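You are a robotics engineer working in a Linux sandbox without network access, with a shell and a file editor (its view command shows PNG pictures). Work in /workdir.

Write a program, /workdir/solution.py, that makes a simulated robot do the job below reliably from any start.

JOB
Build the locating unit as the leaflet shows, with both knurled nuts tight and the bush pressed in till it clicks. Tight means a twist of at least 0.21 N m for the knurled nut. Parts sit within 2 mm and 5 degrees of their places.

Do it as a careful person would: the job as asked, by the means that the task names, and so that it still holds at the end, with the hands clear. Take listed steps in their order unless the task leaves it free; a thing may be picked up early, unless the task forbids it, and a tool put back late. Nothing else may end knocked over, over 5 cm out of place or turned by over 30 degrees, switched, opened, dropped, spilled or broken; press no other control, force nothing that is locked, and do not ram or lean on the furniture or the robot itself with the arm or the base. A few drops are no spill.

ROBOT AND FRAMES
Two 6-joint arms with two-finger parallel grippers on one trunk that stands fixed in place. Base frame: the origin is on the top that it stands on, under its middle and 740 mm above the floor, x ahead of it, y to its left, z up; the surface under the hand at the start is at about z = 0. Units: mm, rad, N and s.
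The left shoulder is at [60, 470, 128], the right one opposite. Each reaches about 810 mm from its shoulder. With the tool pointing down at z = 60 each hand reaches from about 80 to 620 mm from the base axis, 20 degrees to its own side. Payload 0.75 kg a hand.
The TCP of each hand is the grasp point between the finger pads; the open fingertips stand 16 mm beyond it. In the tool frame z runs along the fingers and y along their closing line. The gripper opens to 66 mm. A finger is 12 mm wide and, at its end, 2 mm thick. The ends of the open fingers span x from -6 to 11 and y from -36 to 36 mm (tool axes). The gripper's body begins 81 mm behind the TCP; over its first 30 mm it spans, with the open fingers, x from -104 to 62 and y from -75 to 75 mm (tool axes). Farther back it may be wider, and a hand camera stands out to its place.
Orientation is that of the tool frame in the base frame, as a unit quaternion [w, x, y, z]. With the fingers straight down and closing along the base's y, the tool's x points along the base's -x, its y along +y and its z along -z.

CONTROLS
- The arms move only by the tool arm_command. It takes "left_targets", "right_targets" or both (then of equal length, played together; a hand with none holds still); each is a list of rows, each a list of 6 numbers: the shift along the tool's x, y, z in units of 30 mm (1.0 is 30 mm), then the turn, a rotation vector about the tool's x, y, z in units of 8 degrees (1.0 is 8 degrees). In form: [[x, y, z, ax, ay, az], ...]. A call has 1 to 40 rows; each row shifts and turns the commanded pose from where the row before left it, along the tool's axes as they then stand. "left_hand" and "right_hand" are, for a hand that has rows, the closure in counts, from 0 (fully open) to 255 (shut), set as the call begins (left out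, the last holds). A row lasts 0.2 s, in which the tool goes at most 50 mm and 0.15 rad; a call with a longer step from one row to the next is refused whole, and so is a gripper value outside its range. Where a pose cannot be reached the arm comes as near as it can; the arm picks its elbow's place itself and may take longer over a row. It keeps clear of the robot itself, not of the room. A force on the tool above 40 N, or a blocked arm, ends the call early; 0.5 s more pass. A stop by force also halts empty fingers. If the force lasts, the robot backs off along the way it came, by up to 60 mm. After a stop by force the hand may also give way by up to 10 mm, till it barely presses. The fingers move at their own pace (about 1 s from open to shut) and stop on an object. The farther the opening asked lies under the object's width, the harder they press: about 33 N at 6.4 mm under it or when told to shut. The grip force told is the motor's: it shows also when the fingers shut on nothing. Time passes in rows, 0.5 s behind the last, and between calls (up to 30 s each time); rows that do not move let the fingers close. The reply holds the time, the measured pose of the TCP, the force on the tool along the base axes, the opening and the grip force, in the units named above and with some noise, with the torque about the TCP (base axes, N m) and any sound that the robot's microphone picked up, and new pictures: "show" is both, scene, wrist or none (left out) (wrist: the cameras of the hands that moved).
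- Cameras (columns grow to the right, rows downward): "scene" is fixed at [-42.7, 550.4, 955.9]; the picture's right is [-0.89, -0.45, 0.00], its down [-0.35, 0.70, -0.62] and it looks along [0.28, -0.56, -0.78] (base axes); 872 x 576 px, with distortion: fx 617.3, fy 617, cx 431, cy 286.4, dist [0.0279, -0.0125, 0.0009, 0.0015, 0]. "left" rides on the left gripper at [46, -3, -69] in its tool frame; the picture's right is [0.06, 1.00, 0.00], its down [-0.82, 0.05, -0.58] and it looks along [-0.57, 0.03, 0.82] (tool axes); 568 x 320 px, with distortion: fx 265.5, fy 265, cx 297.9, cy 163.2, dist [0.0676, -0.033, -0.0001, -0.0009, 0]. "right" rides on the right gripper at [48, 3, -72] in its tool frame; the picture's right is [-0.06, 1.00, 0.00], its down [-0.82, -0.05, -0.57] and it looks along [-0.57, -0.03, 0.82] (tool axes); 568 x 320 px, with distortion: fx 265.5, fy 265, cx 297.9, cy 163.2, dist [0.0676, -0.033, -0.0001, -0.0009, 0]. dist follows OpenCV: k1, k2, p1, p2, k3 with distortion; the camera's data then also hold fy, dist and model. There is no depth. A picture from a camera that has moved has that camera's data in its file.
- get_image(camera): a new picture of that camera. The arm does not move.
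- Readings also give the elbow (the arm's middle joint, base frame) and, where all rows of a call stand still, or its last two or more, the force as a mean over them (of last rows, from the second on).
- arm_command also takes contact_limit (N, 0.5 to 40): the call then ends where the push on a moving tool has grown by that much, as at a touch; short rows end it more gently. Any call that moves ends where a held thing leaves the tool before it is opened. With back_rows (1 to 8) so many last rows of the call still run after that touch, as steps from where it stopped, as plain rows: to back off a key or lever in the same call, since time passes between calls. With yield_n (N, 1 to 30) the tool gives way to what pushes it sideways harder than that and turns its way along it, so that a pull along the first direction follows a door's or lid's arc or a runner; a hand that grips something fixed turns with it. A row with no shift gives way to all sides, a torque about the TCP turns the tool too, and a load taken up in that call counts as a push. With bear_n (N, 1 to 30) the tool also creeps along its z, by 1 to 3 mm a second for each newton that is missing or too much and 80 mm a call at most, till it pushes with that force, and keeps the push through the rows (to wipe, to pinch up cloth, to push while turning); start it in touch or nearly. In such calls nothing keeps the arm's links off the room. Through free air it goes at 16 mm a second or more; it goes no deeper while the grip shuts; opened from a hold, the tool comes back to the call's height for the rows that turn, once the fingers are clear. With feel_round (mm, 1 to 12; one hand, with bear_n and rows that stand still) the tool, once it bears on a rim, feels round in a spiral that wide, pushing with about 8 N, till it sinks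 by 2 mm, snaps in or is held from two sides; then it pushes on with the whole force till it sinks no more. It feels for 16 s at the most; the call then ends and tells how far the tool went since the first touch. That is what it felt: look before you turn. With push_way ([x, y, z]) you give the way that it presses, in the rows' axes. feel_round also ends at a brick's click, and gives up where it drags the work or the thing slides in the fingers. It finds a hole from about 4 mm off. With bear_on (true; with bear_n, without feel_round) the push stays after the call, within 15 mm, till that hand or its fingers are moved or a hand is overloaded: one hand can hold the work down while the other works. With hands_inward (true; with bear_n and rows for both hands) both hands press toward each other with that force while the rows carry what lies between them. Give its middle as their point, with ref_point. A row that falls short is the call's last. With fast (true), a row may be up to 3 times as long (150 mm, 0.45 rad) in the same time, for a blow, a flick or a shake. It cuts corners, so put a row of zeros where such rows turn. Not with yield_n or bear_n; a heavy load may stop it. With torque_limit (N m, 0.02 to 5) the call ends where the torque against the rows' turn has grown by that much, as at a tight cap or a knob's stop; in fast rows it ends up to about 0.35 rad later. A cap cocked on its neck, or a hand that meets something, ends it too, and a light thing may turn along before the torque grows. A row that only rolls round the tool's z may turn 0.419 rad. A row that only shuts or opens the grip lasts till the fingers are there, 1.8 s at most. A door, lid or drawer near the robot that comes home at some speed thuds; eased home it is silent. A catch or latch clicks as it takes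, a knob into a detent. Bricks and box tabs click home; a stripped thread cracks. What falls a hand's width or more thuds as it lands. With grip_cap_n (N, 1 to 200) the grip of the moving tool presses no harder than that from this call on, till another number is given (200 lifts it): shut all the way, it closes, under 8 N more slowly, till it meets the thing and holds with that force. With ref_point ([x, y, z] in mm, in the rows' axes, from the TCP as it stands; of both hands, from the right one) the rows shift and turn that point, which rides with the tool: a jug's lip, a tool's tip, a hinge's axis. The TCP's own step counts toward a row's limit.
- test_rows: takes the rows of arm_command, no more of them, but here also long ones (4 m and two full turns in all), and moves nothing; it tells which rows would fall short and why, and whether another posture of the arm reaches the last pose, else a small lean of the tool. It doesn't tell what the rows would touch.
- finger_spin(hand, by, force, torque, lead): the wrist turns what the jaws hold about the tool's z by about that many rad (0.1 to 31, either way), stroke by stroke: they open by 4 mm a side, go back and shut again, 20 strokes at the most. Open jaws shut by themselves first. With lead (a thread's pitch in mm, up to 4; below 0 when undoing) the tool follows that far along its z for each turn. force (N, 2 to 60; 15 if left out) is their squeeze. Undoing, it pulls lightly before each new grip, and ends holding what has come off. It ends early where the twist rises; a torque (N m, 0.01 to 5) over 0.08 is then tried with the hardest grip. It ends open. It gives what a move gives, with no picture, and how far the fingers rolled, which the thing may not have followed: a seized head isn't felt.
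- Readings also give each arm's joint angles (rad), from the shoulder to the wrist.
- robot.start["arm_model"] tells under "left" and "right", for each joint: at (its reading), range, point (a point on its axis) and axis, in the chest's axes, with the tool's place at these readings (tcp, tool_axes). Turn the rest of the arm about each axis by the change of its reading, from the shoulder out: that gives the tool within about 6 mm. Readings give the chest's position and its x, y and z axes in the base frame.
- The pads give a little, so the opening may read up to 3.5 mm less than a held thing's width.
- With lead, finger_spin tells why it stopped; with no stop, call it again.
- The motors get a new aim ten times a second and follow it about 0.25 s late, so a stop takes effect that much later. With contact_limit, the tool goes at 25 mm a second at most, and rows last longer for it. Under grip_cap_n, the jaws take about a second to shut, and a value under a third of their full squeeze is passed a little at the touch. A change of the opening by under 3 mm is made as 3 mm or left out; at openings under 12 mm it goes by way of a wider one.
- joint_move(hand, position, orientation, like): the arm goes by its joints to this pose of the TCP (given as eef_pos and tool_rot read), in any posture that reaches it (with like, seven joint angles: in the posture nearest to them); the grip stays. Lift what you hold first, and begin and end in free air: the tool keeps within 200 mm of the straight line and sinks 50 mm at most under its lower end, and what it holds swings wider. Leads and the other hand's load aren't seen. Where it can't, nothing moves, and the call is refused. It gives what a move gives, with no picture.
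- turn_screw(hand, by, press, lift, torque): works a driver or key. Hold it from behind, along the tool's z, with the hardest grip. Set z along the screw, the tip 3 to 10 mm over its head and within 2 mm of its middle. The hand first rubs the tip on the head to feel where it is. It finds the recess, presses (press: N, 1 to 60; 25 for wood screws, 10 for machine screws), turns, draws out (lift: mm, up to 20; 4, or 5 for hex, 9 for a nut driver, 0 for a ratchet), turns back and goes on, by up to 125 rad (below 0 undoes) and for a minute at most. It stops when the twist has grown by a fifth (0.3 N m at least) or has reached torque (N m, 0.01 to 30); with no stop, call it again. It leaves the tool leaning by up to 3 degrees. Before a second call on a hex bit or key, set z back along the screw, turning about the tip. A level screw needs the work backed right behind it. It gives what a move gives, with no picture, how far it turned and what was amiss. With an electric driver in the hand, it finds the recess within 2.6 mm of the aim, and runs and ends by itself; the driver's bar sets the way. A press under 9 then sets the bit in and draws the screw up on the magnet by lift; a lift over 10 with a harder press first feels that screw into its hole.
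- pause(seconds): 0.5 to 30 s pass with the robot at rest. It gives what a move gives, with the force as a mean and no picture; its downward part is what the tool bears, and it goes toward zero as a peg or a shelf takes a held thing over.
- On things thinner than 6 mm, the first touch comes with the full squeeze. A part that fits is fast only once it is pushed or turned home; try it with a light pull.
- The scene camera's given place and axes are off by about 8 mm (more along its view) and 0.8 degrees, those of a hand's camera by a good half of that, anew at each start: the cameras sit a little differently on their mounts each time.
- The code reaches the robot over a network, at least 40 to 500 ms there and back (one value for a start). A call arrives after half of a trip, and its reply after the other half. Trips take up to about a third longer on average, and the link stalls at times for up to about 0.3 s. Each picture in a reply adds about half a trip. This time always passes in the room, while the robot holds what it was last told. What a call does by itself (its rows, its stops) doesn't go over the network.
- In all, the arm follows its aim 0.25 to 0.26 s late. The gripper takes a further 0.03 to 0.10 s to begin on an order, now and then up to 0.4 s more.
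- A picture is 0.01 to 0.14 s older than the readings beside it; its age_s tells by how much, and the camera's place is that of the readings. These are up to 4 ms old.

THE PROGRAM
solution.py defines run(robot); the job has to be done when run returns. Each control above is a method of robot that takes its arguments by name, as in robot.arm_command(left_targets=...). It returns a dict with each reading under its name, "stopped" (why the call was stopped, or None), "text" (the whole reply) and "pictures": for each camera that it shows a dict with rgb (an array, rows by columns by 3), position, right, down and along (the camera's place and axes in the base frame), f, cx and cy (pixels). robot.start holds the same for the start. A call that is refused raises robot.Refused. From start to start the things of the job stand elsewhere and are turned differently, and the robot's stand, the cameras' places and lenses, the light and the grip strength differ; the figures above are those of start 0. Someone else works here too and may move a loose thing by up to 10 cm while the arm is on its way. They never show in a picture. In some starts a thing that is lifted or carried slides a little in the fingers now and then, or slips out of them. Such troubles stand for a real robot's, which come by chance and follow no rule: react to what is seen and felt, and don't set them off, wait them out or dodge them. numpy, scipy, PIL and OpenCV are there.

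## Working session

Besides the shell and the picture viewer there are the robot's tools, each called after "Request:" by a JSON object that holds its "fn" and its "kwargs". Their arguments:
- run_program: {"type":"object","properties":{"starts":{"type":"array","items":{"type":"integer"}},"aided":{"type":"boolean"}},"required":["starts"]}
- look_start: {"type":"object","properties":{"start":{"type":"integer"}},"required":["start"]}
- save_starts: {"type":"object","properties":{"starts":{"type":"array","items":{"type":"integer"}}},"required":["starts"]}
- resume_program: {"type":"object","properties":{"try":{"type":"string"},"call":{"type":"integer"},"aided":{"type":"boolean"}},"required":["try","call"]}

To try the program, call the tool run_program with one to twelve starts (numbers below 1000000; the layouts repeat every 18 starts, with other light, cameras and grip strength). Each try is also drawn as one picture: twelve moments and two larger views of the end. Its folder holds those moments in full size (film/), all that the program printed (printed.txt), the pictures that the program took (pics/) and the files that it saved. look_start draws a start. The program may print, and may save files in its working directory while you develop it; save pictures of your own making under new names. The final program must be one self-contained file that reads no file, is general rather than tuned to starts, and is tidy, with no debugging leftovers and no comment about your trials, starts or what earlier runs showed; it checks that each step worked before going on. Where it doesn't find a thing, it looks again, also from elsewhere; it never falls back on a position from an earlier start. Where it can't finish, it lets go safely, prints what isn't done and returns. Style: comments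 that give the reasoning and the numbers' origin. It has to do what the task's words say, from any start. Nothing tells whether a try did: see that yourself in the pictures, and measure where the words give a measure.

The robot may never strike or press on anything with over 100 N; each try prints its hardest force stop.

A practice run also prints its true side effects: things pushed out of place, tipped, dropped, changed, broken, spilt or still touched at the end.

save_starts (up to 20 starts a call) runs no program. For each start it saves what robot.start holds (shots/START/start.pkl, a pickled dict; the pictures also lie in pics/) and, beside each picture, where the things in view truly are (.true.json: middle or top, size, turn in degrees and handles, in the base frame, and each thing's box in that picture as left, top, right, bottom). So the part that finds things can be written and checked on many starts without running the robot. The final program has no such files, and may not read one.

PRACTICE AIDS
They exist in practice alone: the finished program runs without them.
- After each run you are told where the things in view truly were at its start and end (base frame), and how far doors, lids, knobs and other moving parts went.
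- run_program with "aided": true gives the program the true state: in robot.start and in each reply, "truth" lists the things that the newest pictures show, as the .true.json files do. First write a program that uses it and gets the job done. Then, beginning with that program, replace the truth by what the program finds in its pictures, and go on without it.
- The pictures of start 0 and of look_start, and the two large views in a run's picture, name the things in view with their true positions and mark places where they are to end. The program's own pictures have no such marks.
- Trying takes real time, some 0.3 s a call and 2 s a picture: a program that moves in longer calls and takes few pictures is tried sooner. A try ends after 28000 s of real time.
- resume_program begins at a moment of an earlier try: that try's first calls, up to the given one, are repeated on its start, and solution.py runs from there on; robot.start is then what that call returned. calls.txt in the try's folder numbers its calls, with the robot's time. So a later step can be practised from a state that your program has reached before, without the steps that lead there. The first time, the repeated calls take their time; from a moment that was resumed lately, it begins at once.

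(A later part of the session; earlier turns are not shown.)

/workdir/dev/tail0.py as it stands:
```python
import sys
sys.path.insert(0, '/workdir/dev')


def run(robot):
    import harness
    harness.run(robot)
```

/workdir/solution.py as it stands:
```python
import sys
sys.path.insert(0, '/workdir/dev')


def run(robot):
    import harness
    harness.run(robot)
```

View /workdir/tmp/a.png

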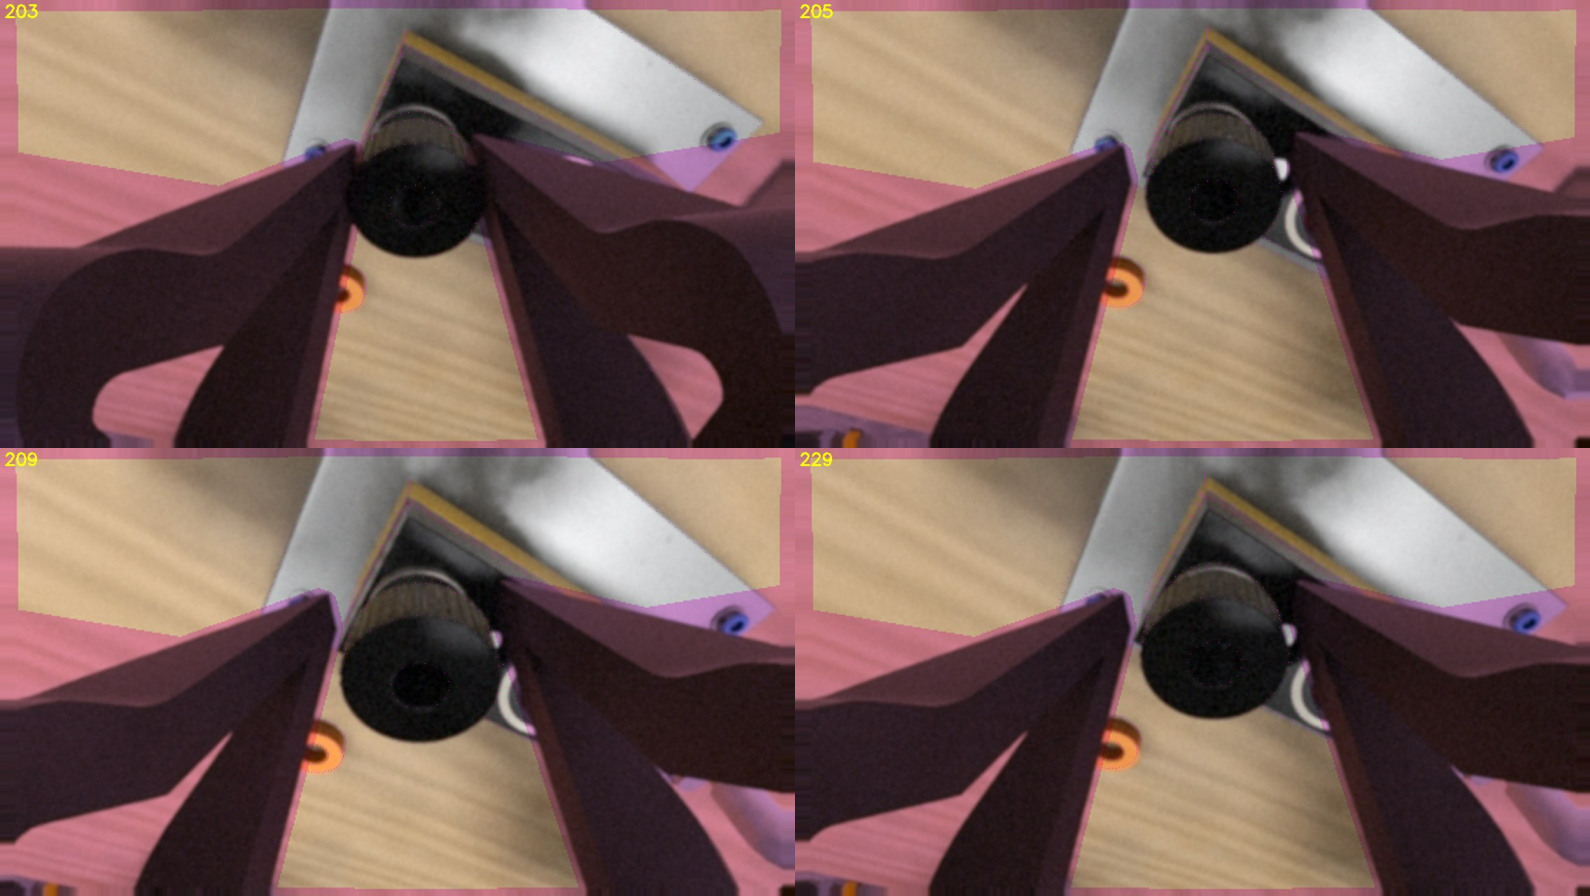

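```bash
cd /workdir && wc -l src/*.py dev/*.py && cat build.sh && cat dev/cfg.py
```

```text
   111 src/a_geometry.py
   176 src/b_shapes.py
   202 src/c_vision.py
   263 src/d_world.py
   258 src/e_arm.py
   121 src/f_plan.py
   478 src/g_job.py
  1609 dev/S.py
    23 dev/cfg.py
    27 dev/dbg.py
    43 dev/dims.py
     8 dev/ed.py
    32 dev/est.py
    27 dev/ex.py
    70 dev/fit.py
   104 dev/harness.py
    14 dev/jq.py
    64 dev/kin.py
    13 dev/lg.py
    72 dev/mock.py
    11 dev/ov.py
     7 dev/tail0.py
  3733 total
#!/bin/bash
# build.sh: joins src/*.py into dev/S.py and solution.py; "build.sh dev" puts the dev harness into solution.py instead
cd /workdir; cat src/[a-z]_*.py > dev/S.py
if [ -n "$1" ]; then cp dev/tail0.py solution.py; else cp dev/S.py solution.py; fi
python -c "import ast;ast.parse(open('dev/S.py').read())"
import S, numpy as np, traceback
RESUME='/workdir/runs/011_start0/ck/188.pkl'   # path of a checkpoint
UPTO=9
def install(H):
    do=S.Job.do
    def _do(s,step):
        H.checkpoint(step.kind); do(s,step)
        t=min(H.truth_of(step.kind),key=lambda t:np.linalg.norm(np.array(t[0][:2])-step.part.pose[:2,3]),default=None)
        H.print('   TRUTH',step.kind,t,'seat',s.seat(step)[:3,3].round(1))
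    S.Job.do=_do
def main(H,robot):
    if RESUME:
        job=H.restore(RESUME,robot); H.G['n']=int(RESUME.split('/')[-1][:-4])
        if not hasattr(job,'last_seen'):
            job.last_seen=np.zeros(2); job.world.bare=np.ones(S.GRID.shape[:2],bool)
            for a in job.arms: a.heard=''; a.grip=None
            for s,n in zip(job.steps,S.leaflet_steps(1)):
                s.done=bool(s.part); s.entry=n.entry; s.seat[2,3]=n.seat[2,3]
    else:
        job=S.Job(robot); job.prepare(); H.report(job,H.G['start'])
    for step in job.steps[:UPTO]:
        if not step.done: job.do(step)
    H.checkpoint('end')
```

```bash
cd /workdir && cat src/g_job.py
```

```text
# ---------------------------------------------------------------------------------------------- the job

class Step:
    """A part's seat in the base's frame, and the height of its underside where it first meets the unit."""

    def __init__(self, kind, y, seat, entry):
        self.kind, self.entry, self.part, self.done = kind, entry, None, False
        self.seat = pose((0, y, seat), rot_z(np.pi / 2))


def leaflet_steps(side):
    """Of each pair, the one away from the parts board comes first, so that no part is carried over its twin."""
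    return ([Step('dowel', y * DOWEL_Y, 4, BASE_TOP) for y in (side, -side)]
            + [Step(kind, 0, seat, STUD_TOP) for kind, seat in (('riser', 24), ('blue shim', 54), ('red shim', 59), ('retainer', 62))]
            + [Step('washer', y * STUD_Y, 76, STUD_TOP) for y in (side, -side)]
            + [Step('nut', y * STUD_Y, 80, STUD_TOP) for y in (side, -side)]
            + [Step('bush', 0, 63, 76), Step('ring', 0, 80, 80), Step('pin', 0, 65, 92)])


WANTED = {'leaflet': 1, 'base': 1, 'board': 1, 'riser': 1, 'green shim': 1, 'blue shim': 1, 'red shim': 1,
          'retainer': 1, 'ring': 1, 'nut': 2, 'bush': 1, 'washer': 2, 'dowel': 2, 'pin': 1}
LANDMARKS = ('base', 'leaflet', 'board')
ON_BOARD = ('nut', 'bush', 'washer', 'dowel')
# Views of these places cover all of the top that the hands can reach.
TOP = [(180, -110), (420, -110), (180, 110), (420, 110), (250, 330), (450, 330), (180, -330), (450, -330)]


class Job:
    def __init__(self, robot):
        self.robot, self.world = robot, World()
        self.arms = [Arm(robot, self.world, hand) for hand in HANDS]
        self.steps, self.last_seen = [], np.array([300.0, 0.0])

    @property
    def base(self):
        return self.world.all('base')[0]

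    def use(self, arm):
        """One arm works at a time, with the other out of its way."""
        for other in self.arms:
            if other is not arm:
                other.park()
        return arm

    # ---- finding things

    def missing(self):
        return [kind for kind, count in WANTED.items() if len(self.world.all(kind)) < count]

    def discover(self, view, kinds, astray=False):
        for kind in kinds:
            while kind in self.missing():
                matches = self.world.search(view, kind, 900 if kind in LANDMARKS else 450, astray)
                if not matches:
                    break
                thing = self.world.enter(Thing(kind), matches[0])
                print(f'    found {kind} {thing.pose[:3, 3].round()} q {matches[0].quality:.2f} c {matches[0].colour:.2f} seen {matches[0].seen:.2f} d {matches[0].pose[2, 3]:.0f}')
                if 'shim' in kind and matches[0].rest == RAIL_TOP:
                    self.world.put(Thing('rails'), raised(thing.pose, -RAIL_TOP), np.zeros(6))

    def overlook(self):
        """Finds the big things from a height that clears the leaflet, wherever it stands."""
        for (swing, radius), arm in itertools.product(((50, 380), (30, 380), (65, 340), (45, 460)), self.arms[::-1]):
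            if not set(LANDMARKS) & set(self.missing()):
                break
            turn = rot_z(swing * DEG * (1 if arm.hand == 'right' else -1))
            tool = pose(SHOULDER[arm.hand] + turn @ (radius, 0, 210), turn @ rot_y(-12 * DEG) @ DOWN)
            view = self.view_from(arm, [tool])
            if view:
                arm.find_fingers(view)
                self.orient(view)
                self.discover(view, LANDMARKS)
        if 'base' in self.missing():
            raise Trouble('the base plate was not found')

    def orient(self, view):
        """Corrects the arm's errors on the things that stand fast. Tells whether it saw one."""
        found = [self.world.track(view, landmark) for landmark in self.world.all('base') + self.world.all('board')]
        self.world.note_bare_top(view)
        return any(found)

    def view_from(self, arm, tools):
        """A view from the first of these poses that the arm can get to; or None."""
        for tool in itertools.islice(tools, 3):
            try:
                return self.use(arm).travel(tool, opening=66, look=True)
            except Trouble:
                arm.regain_track()
        return None

    def calibrate(self, arm):
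        """Finds the arm's errors from views of the base, or else of the board, and its camera's mount from its fingers."""
        seen = 0
        for landmark in self.world.all('base') + self.world.all('board'):
            for distance, tilt, turns in ((300, 15, (0, 40, -40)), (250, 30, (-70, -45)), (230, 5, (-140, -110)), (230, 20, (0, 20, -20)),
                                          (250, 30, (70, 45)), (230, 5, (140, 110)), (260, 15, (-20, 20))):
                view = self.view_from(arm, arm.viewpoints(landmark.pose[:3, 3] + (0, 0, BASE_TOP), distance, tilt, turns))
                if view:
                    arm.find_fingers(view)
                    seen += self.orient(view)
            if seen >= 4:
                return
        print(f'The {arm.hand} camera has seen little of the base and the board.')

    def survey(self, places, kinds, distance=300, astray=False):
        """Looks at places from above until nothing of these kinds is missing."""
        for place in places:
            if not set(kinds) & set(self.missing()):
                return
            for arm in sorted(self.arms, key=lambda arm: np.linalg.norm(SHOULDER[arm.hand][:2] - place)):
                view = self.view_from(arm, arm.viewpoints(np.r_[place, 20], distance, 20, (0, 30, -30, 60, -60, 100, -100)))
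                if view:
                    self.orient(view)
                    self.discover(view, kinds, astray)
                    break

    def prepare(self):
        for arm in self.arms:
            arm.regain_track()
            arm.follow(arm.upright_path(arm.aim, 330))
        self.overlook()
        for arm in self.arms:
            self.calibrate(arm)
        for board in self.world.all('board'):
            self.survey(apply(board.pose, [(-60, 0, 0), (60, 0, 0), (0, 40, 0)])[:, :2], ON_BOARD, 240)
        self.survey(TOP, list(WANTED))
        board = self.world.all('board')[0]
        self.steps = leaflet_steps(1 if self.base.pose[1, 1] * (self.base.pose[1, 3] - board.pose[1, 3]) > 0 else -1)

    def lose(self, part):
        self.last_seen = part.pose[:2, 3]
        self.world.drop(part)

    def refind(self, kind, place):
        """Looks for a part that is not where it was: first around that place, then everywhere."""
        near = [place + shift for shift in ((0, 0), (-90, 0), (0, 90), (0, -90), (90, 0))]
        self.survey(near + TOP, [kind], 260, astray=True)
        if not self.loose(kind):
            raise Trouble(f'the {kind} was not found')

    # ---- handling parts

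    def loose(self, kind):
        return [thing for thing in self.world.all(kind) if thing.parent is None]

    def seat(self, step):
        """Where a part belongs. The last three line up with the retainer, which has some play on the dowels."""
        retainers = [each.part for each in self.steps if each.done and each.kind == 'retainer']
        shift = retainers[0].local[:2, 3] if step.kind in ('bush', 'ring', 'pin') else (0, 0)
        return self.base.pose @ pose((*shift, 0)) @ step.seat

    def take(self, plan):
        """Picks a part up, with two close looks at it on the way."""
        arm, part, grip = self.use(plan.arm), plan.part, plan.grip
        hold = pose(rotation=rot_z(plan.take_turn)) @ grip.tool(plan.lean)
        for height in (90, 40):
            target = arm.within_reach(raised(part.pose @ hold, height))
            view = arm.travel(target, opening=grip.opening, look=True) if height == 90 else arm.approach(target, look=True)
            self.world.fade(part, 1, spread(1, 0, 0, 1))
            if not self.world.track(view, part):
                self.lose(part)
                raise Trouble('it is not where it was')
        arm.learn()
        arm.approach(raised(part.pose @ hold, 25), beyond=17)
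        arm.learn()
        arm.glide(part.pose @ hold)
        arm.follow([], opening=0)
        arm.follow([])
        if not -5 < arm.width - grip.width < 2:
            self.lose(part)
            arm.follow([], opening=min(max(arm.width + 8, grip.opening), 66))
            raise Trouble('the fingers have not closed on it')
        self.attach(arm, part, grip, plan.take_turn, plan.lean)
        arm.bias = np.zeros(6)
        arm.glide(raised(arm.aim, 25))
        self.check_hold(arm, arm.glide(arm.within_reach(raised(arm.aim, 20)), 8, look=True))

    def attach(self, arm, part, grip, turn, lean):
        """The fingers have centred the part and squared it to themselves; along them it is where it was."""
        meant = inverse(grip.tool(lean))
        slip = between(meant, inverse(arm.tool.pose) @ part.pose @ pose(rotation=rot_z(turn))) * (1, 0, 1, 0, 1, 0)
        self.world.put(part, moved(meant, slip), np.zeros(6), arm.tool)
        self.world.fade(part, 1, IN_HAND, grip.pinch)
        arm.held, arm.grip = part, grip

    def check_hold(self, arm, view):
        if not arm.holding:
            raise Trouble(f'the {arm.held.kind} has slipped out')
        self.world.track_held(view, arm.held, arm.grip.pinch)

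    def watch(self, arm, view):
        """Measures the held part and the unit in one view."""
        self.check_hold(arm, view)
        self.orient_on_unit(view)

    @staticmethod
    def tool_for(arm, place):
        """The tool's pose that brings the held part to a place."""
        return place @ inverse(arm.held.local)

    def set_down(self, arm, place):
        part = arm.held
        self.check_hold(arm, arm.travel(raised(self.tool_for(arm, place), 30), look=True))
        arm.approach(raised(self.tool_for(arm, place), 8))
        arm.learn()
        arm.glide(raised(self.tool_for(arm, place), -1.5), 2)
        self.let_go(arm)
        self.world.put(part, pose((*part.pose[:2, 3], 0), rot_z(heading(part.pose[:3, 0]))), spread(2, 0.3, 0.2, 3))
        arm.glide(raised(arm.aim, 40), 6)

    def let_go(self, arm):
        arm.follow([], opening=arm.grip.width + 12)
        arm.held = None

    def insert(self, arm, step, turn):
        """Lines the held part up over its seat and lowers it in."""
        part, level = arm.held, step.seat[2, 3]

        def seat(height):
            return self.tool_for(arm, raised(self.seat(step), height - level) @ pose(rotation=rot_z(turn)))

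        self.watch(arm, arm.travel(arm.within_reach(seat(step.entry + 35)), look=True))
        arm.learn()
        for attempt in range(4):
            for allowed in (0.7, 0.9, 1.1, 1.3, 1.5):
                self.watch(arm, arm.approach(seat(step.entry + 5), look=True))
                arm.learn()
                miss = between(seat(step.entry + 5) @ part.local, part.pose)
                print(f'    over the seat, off by {miss[:3].round(2)} mm {(miss[3:] / DEG).round(2)} deg')
                if np.linalg.norm(miss[:2]) < allowed and np.linalg.norm(miss[3:]) < 1.5 * DEG:
                    break
            # The part is let go a little early where the fingers would meet the unit.
            solids, last = self.world.solids(without=[part]), step.entry - 3.5 if step.kind == 'nut' else level - 1.5
            while arm.room(seat(last), arm.width + 1, solids) < 0.8 and last < step.entry:
                last += 0.5
            for height in [*np.arange(step.entry - 5, last + 3, -10), last]:
                arm.glide(seat(height))
                print(f'    lowered to {height:.1f}, lag {part.pose[2, 3] - height:.2f}, off {between(seat(height) @ part.local, part.pose)[:2].round(2)}', arm.reply[arm.hand + '_contact_force'])
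                for radius in (1.5, 2.5):
                    if part.pose[2, 3] > height + 3.5:
                        self.wiggle(arm, radius)
                        print(f'    wiggled, lag {part.pose[2, 3] - height:.2f}')
                if part.pose[2, 3] > height + 5:
                    break
            self.watch(arm, arm.look())
            miss = between(self.seat(step) @ pose(rotation=rot_z(turn)), part.pose)
            print(f'    end: part at {miss.round(3)}')
            if miss[2] + level < last + 5 and np.linalg.norm(miss[:2]) < 2:
                return
            arm.glide(seat(step.entry + 12))
        raise Trouble(f'the {step.kind} does not go in')

    @staticmethod
    def wiggle(arm, radius):
        """Circles the tool while it bears lightly, so that the part's chamfer finds the hole."""
        centre = arm.aim
        poses = [pose(radius * np.array([np.cos(a), np.sin(a), 0])) @ centre for a in np.arange(9) * np.pi / 4]
        arm.follow([arm.reading_for(each) for each in poses + [centre]])

    def orient_on_unit(self, view):
        for thing in [self.base] + [step.part for step in self.steps if step.done][-4:]:
            self.world.track(view, thing)

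    def best_tool(self, step, hold, roll):
        """An arm and its pose for work on a seated part, given the tool's pose on it."""
        solids, options = self.world.solids(without=[step.part]), []
        for arm, lean, turn in itertools.product(self.arms, np.arange(0, 31, 3) * DEG, np.arange(0, 360, 10) * DEG):
            out = heading(self.seat(step)[:2, 3] - SHOULDER[arm.hand][:2])
            tool = pose(self.seat(step)[:3, 3], rot_z(out) @ rot_y(-lean) @ rot_z(turn)) @ hold
            readings = [arm.reading_for(raised(tool, up)) for up in (0, 26)]
            margin = min(ease(arm.hand, q) for q in readings)
            if margin > 0:
                away = np.linalg.norm(arm.aim[:3, 3] - tool[:3, 3]) > 150
                options.append((lean / (3 * DEG) + abs(readings[0][5] - roll) + 2 * away + 4 * max(0, 0.25 - margin), arm, tool))
        for _, arm, tool in sorted(options, key=lambda option: option[0]):
            if arm.room(raised(tool, 3), 42 if step.kind == 'nut' else 19, solids) > 2:
                return self.use(arm), tool
        raise Trouble(f'no hand reaches the {step.kind} on the unit')

    @staticmethod
    def come_over(arm, tool, opening):
        """Brings the open hand down on a pose, from wherever it is."""
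        if np.linalg.norm(arm.aim[:2, 3] - tool[:2, 3]) > 6 or abs(arm.reading_for(tool) - arm.goal).max() > 0.4:
            arm.travel(arm.within_reach(raised(tool, 35)), opening=opening)
        arm.approach(raised(tool, 5), opening=opening)
        arm.learn()

    def spin(self, arm):
        """One stroke on a nut, with the full grip, as it works its way out of a light one. Tells whether it is tight."""
        try:
            arm.roll(STROKE, opening=0, torque_limit=0.15)
        except Trouble:
            pass
        print(f'    twist {arm.twist:.2f} q6 {arm.joints.reading[5]:.2f} w {arm.width}')
        if arm.twist < 0.1 and arm.on_track:
            return False
        twists = []
        for _ in range(16):
            if arm.goal[5] > 2.95 or abs(arm.width - 29) > 3:
                break
            arm.roll(arm.goal[5] + 0.03)
            twists.append(arm.twist)
            print(f'    twist {arm.twist:.2f} q6 {arm.joints.reading[5]:.3f} goal {arm.goal[5]:.3f} w {arm.width}')
        return max(twists, default=0) > 0.33

    def tighten(self, step, arm=None):
        """Screws a nut down; an arm that has just set it on the stud makes the first stroke as it holds it."""
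        nut = step.part
        # With their tips 6 mm over the retainer the pads cover the knurl all the way down.
        hold = pose((0, 0, 18), DOWN)
        for stroke in range(16):
            if arm is None:
                arm, tool = self.best_tool(step, hold, -STROKE)
                self.come_over(arm, tool, 42)
                arm.glide(tool)
            tight = self.spin(arm)
            arm.held = None
            if tight or not arm.on_track:
                self.withdraw(arm, 42)
                arm = None
                if tight:
                    return
                continue
            view = arm.roll(-STROKE, opening=42, look=True)
            self.orient_on_unit(view)
            # A stroke takes the nut down by 1.3 mm (the pitch is 1.5 mm).
            self.world.put(nut, raised(step.seat, max(nut.local[2, 3] - 1.3 - step.seat[2, 3], 0)), spread(0.4, 1.5, 0.7, 0.5), self.base)
            found = self.world.track(view, nut)
            miss = apply(inverse(arm.tool.pose), (self.seat(step) @ hold)[:3, 3])
            print(f'    stroke {stroke}: found {found} nut at {between(step.seat, nut.local).round(2)} tool miss {miss.round(1)}')
            if np.linalg.norm(miss[:2]) > 3 or abs(miss[2]) > 3.5:
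                arm = None
        raise Trouble('the nut does not get tight')

    def press(self, step):
        """Presses on the bush's flange with the tips of the fingers until it snaps in."""
        arm, tool = self.best_tool(step, pose((0, 0, 17), DOWN) @ pose((-3, 0, -15.5)), 0)
        arm.heard = ''
        self.come_over(arm, raised(tool, 6), 19.5)
        # The arm is soft: each 3 mm beyond the touch add some 4 N.
        for depth in range(0, 31, 3):
            arm.glide(raised(tool, -depth), 2)
            print('    press', depth, (arm.tool.pose[:3, 3] - tool[:3, 3]).round(2), arm.reply[arm.hand + '_contact_force'], arm.heard)
            if arm.heard or arm.reply[arm.hand + '_contact_force'][2] > 34:
                break
        arm.glide(raised(tool, 10), 5)
        if not any(sound in arm.heard for sound in ('snap', 'click')):
            raise Trouble('the bush has not clicked')
        self.withdraw(arm, None)

    @staticmethod
    def withdraw(arm, opening, **options):
        """Opens the hand and lifts it into free air."""
        if opening:
            arm.follow([], opening=opening)
        view = arm.glide(arm.within_reach(raised(arm.aim, 35)), 5, **options)
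        arm.regain_track()
        return view

    def glances(self, place, distance):
        """Views of a place from several sides, taken as they are asked for."""
        for arm in sorted(self.arms, key=lambda arm: np.linalg.norm(arm.aim[:3, 3] - place)):
            for turns in ((60, 100, 20), (-60, -100, -20)):
                yield from filter(None, [self.view_from(arm, arm.viewpoints(place, distance, 35, turns))])

    def check_seat(self, step, first_view):
        """Makes sure that a part has gone down to its seat. One that hangs higher up counts as loose again."""
        part, level = step.part, step.seat[2, 3]
        for count, view in enumerate(itertools.chain([first_view], self.glances(self.seat(step)[:3, 3], 170))):
            self.orient_on_unit(view)
            found = []
            for rise in np.arange(0, step.entry - level + 6, 6):
                self.world.put(part, raised(step.seat, rise), spread(0.6, 3, 2, 0.7), self.base)
                match = self.world.match(view, part)
                if match.convincing:
                    found.append((match.merit + 0.1 * (rise == 0), view.camera.pose @ match.pose))
            if found:
                where = max(found, key=lambda entry: entry[0])[1]
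                miss = between(self.seat(step), where)
                print('    seated at', miss[:3].round(2), (miss[3:] / DEG).round(1))
                if miss[2] < 4 and np.linalg.norm(miss[3:5]) < 4 * DEG:
                    self.world.put(part, step.seat, spread(0.4, 1.5 if step.kind == 'bush' else 0.2, 1 if step.kind == 'dowel' else 0.3, 0.5), self.base)
                    self.world.track(view, part)
                    return
                if count:
                    step.part = None
                    self.world.put(part, where, spread(1, 2, 2, 1))
                    raise Trouble(f'the {step.kind} has not gone down')
            else:
                print('    not seen on its seat')
        step.part = None
        self.lose(part)
        raise Trouble(f'the {step.kind} is not on its seat')

    def fit(self, step):
        """Fetches a part and puts it in. It may end early, with the part found anew or set down on the way."""
        if step.kind in self.missing():
            self.refind(step.kind, self.last_seen)
        place = self.seat(step)
        plans = [plan_for(self.world, self.arms, part, place, step.entry - step.seat[2, 3]) for part in self.loose(step.kind)]
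        if not any(plans):
            raise Trouble('no hand can reach it')
        plan = min(filter(None, plans), key=lambda plan: plan.cost)
        print(f'{step.kind}: {plan.arm.hand} arm, lean {plan.lean / DEG:.0f}, cost {plan.cost:.1f}', '' if plan.place is place else 'by way of the top')
        arm, part = plan.arm, plan.part
        self.take(plan)
        if plan.place is not place:
            self.set_down(arm, plan.place @ pose(rotation=rot_z(plan.put_turn)))
            return
        self.insert(arm, step, plan.put_turn)
        step.part = part
        self.world.put(part, raised(step.seat, 9 * (step.kind == 'nut')), spread(0.5, 1, 1, 0.5), self.base)
        if step.kind == 'nut':
            self.tighten(step, arm)
            step.done = True
        else:
            arm.held = None
            self.check_seat(step, self.withdraw(arm, arm.grip.width + 12, look=True))

    def recover(self):
        """After trouble, brings each hand into free air with nothing in it."""
        for arm in self.arms:
            part = arm.held
            if part and (part.parent is not arm.tool or not arm.holding):
                arm.held = None
                if part.parent is arm.tool:
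                    self.lose(part)
            if arm.aim[2, 3] < 160 or not arm.on_track:
                self.withdraw(arm, None if arm.held else min(arm.width + 10, 66))
            if arm.held:
                self.put_aside(arm)

    def put_aside(self, arm):
        """Sets the held part down on a free spot."""
        part, solids = arm.held, self.world.solids(without=[arm.held])
        for spot in free_spots(self.world, part, arm.aim[:3, 3])[:60]:
            for turn in np.array([0, 30, -30, 60, -60, 100, -100, 140, -140]) * DEG:
                place = pose(spot, rot_z(heading(part.pose[:3, 0]) + turn))
                tool = self.tool_for(arm, place)
                if (min(ease(arm.hand, arm.reading_for(raised(tool, up))) for up in (0, 45)) > 0.1
                        and arm.room(raised(tool, 5), arm.width + PLAY, solids) > 3):
                    return self.set_down(arm, place)
        raise Trouble(f'there is no room to set the {part.kind} down')

    def do(self, step):
        troubled = False
        for _ in range(10):
            try:
                if troubled:
                    self.recover()
                troubled = False
                if step.part is None:
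                    self.fit(step)
                if step.part and not step.done:
                    if step.kind == 'nut':
                        self.tighten(step)
                    if step.kind == 'bush':
                        self.press(step)
                    step.done = True
                if step.done:
                    return
            except Trouble as trouble:
                print(f'{step.kind}: {trouble}')
                troubled = True
        raise Trouble(f'the {step.kind} could not be fitted')


# How well a part's pose in the hand is known before a picture of it.
IN_HAND = np.array([0.8, 0.4, 0.8, 0.6 * DEG, 0.8 * DEG, 0.6 * DEG])


def run(robot):
    job = Job(robot)
    job.prepare()
    for step in job.steps:
        job.do(step)
    for arm in job.arms:
        arm.park()
```

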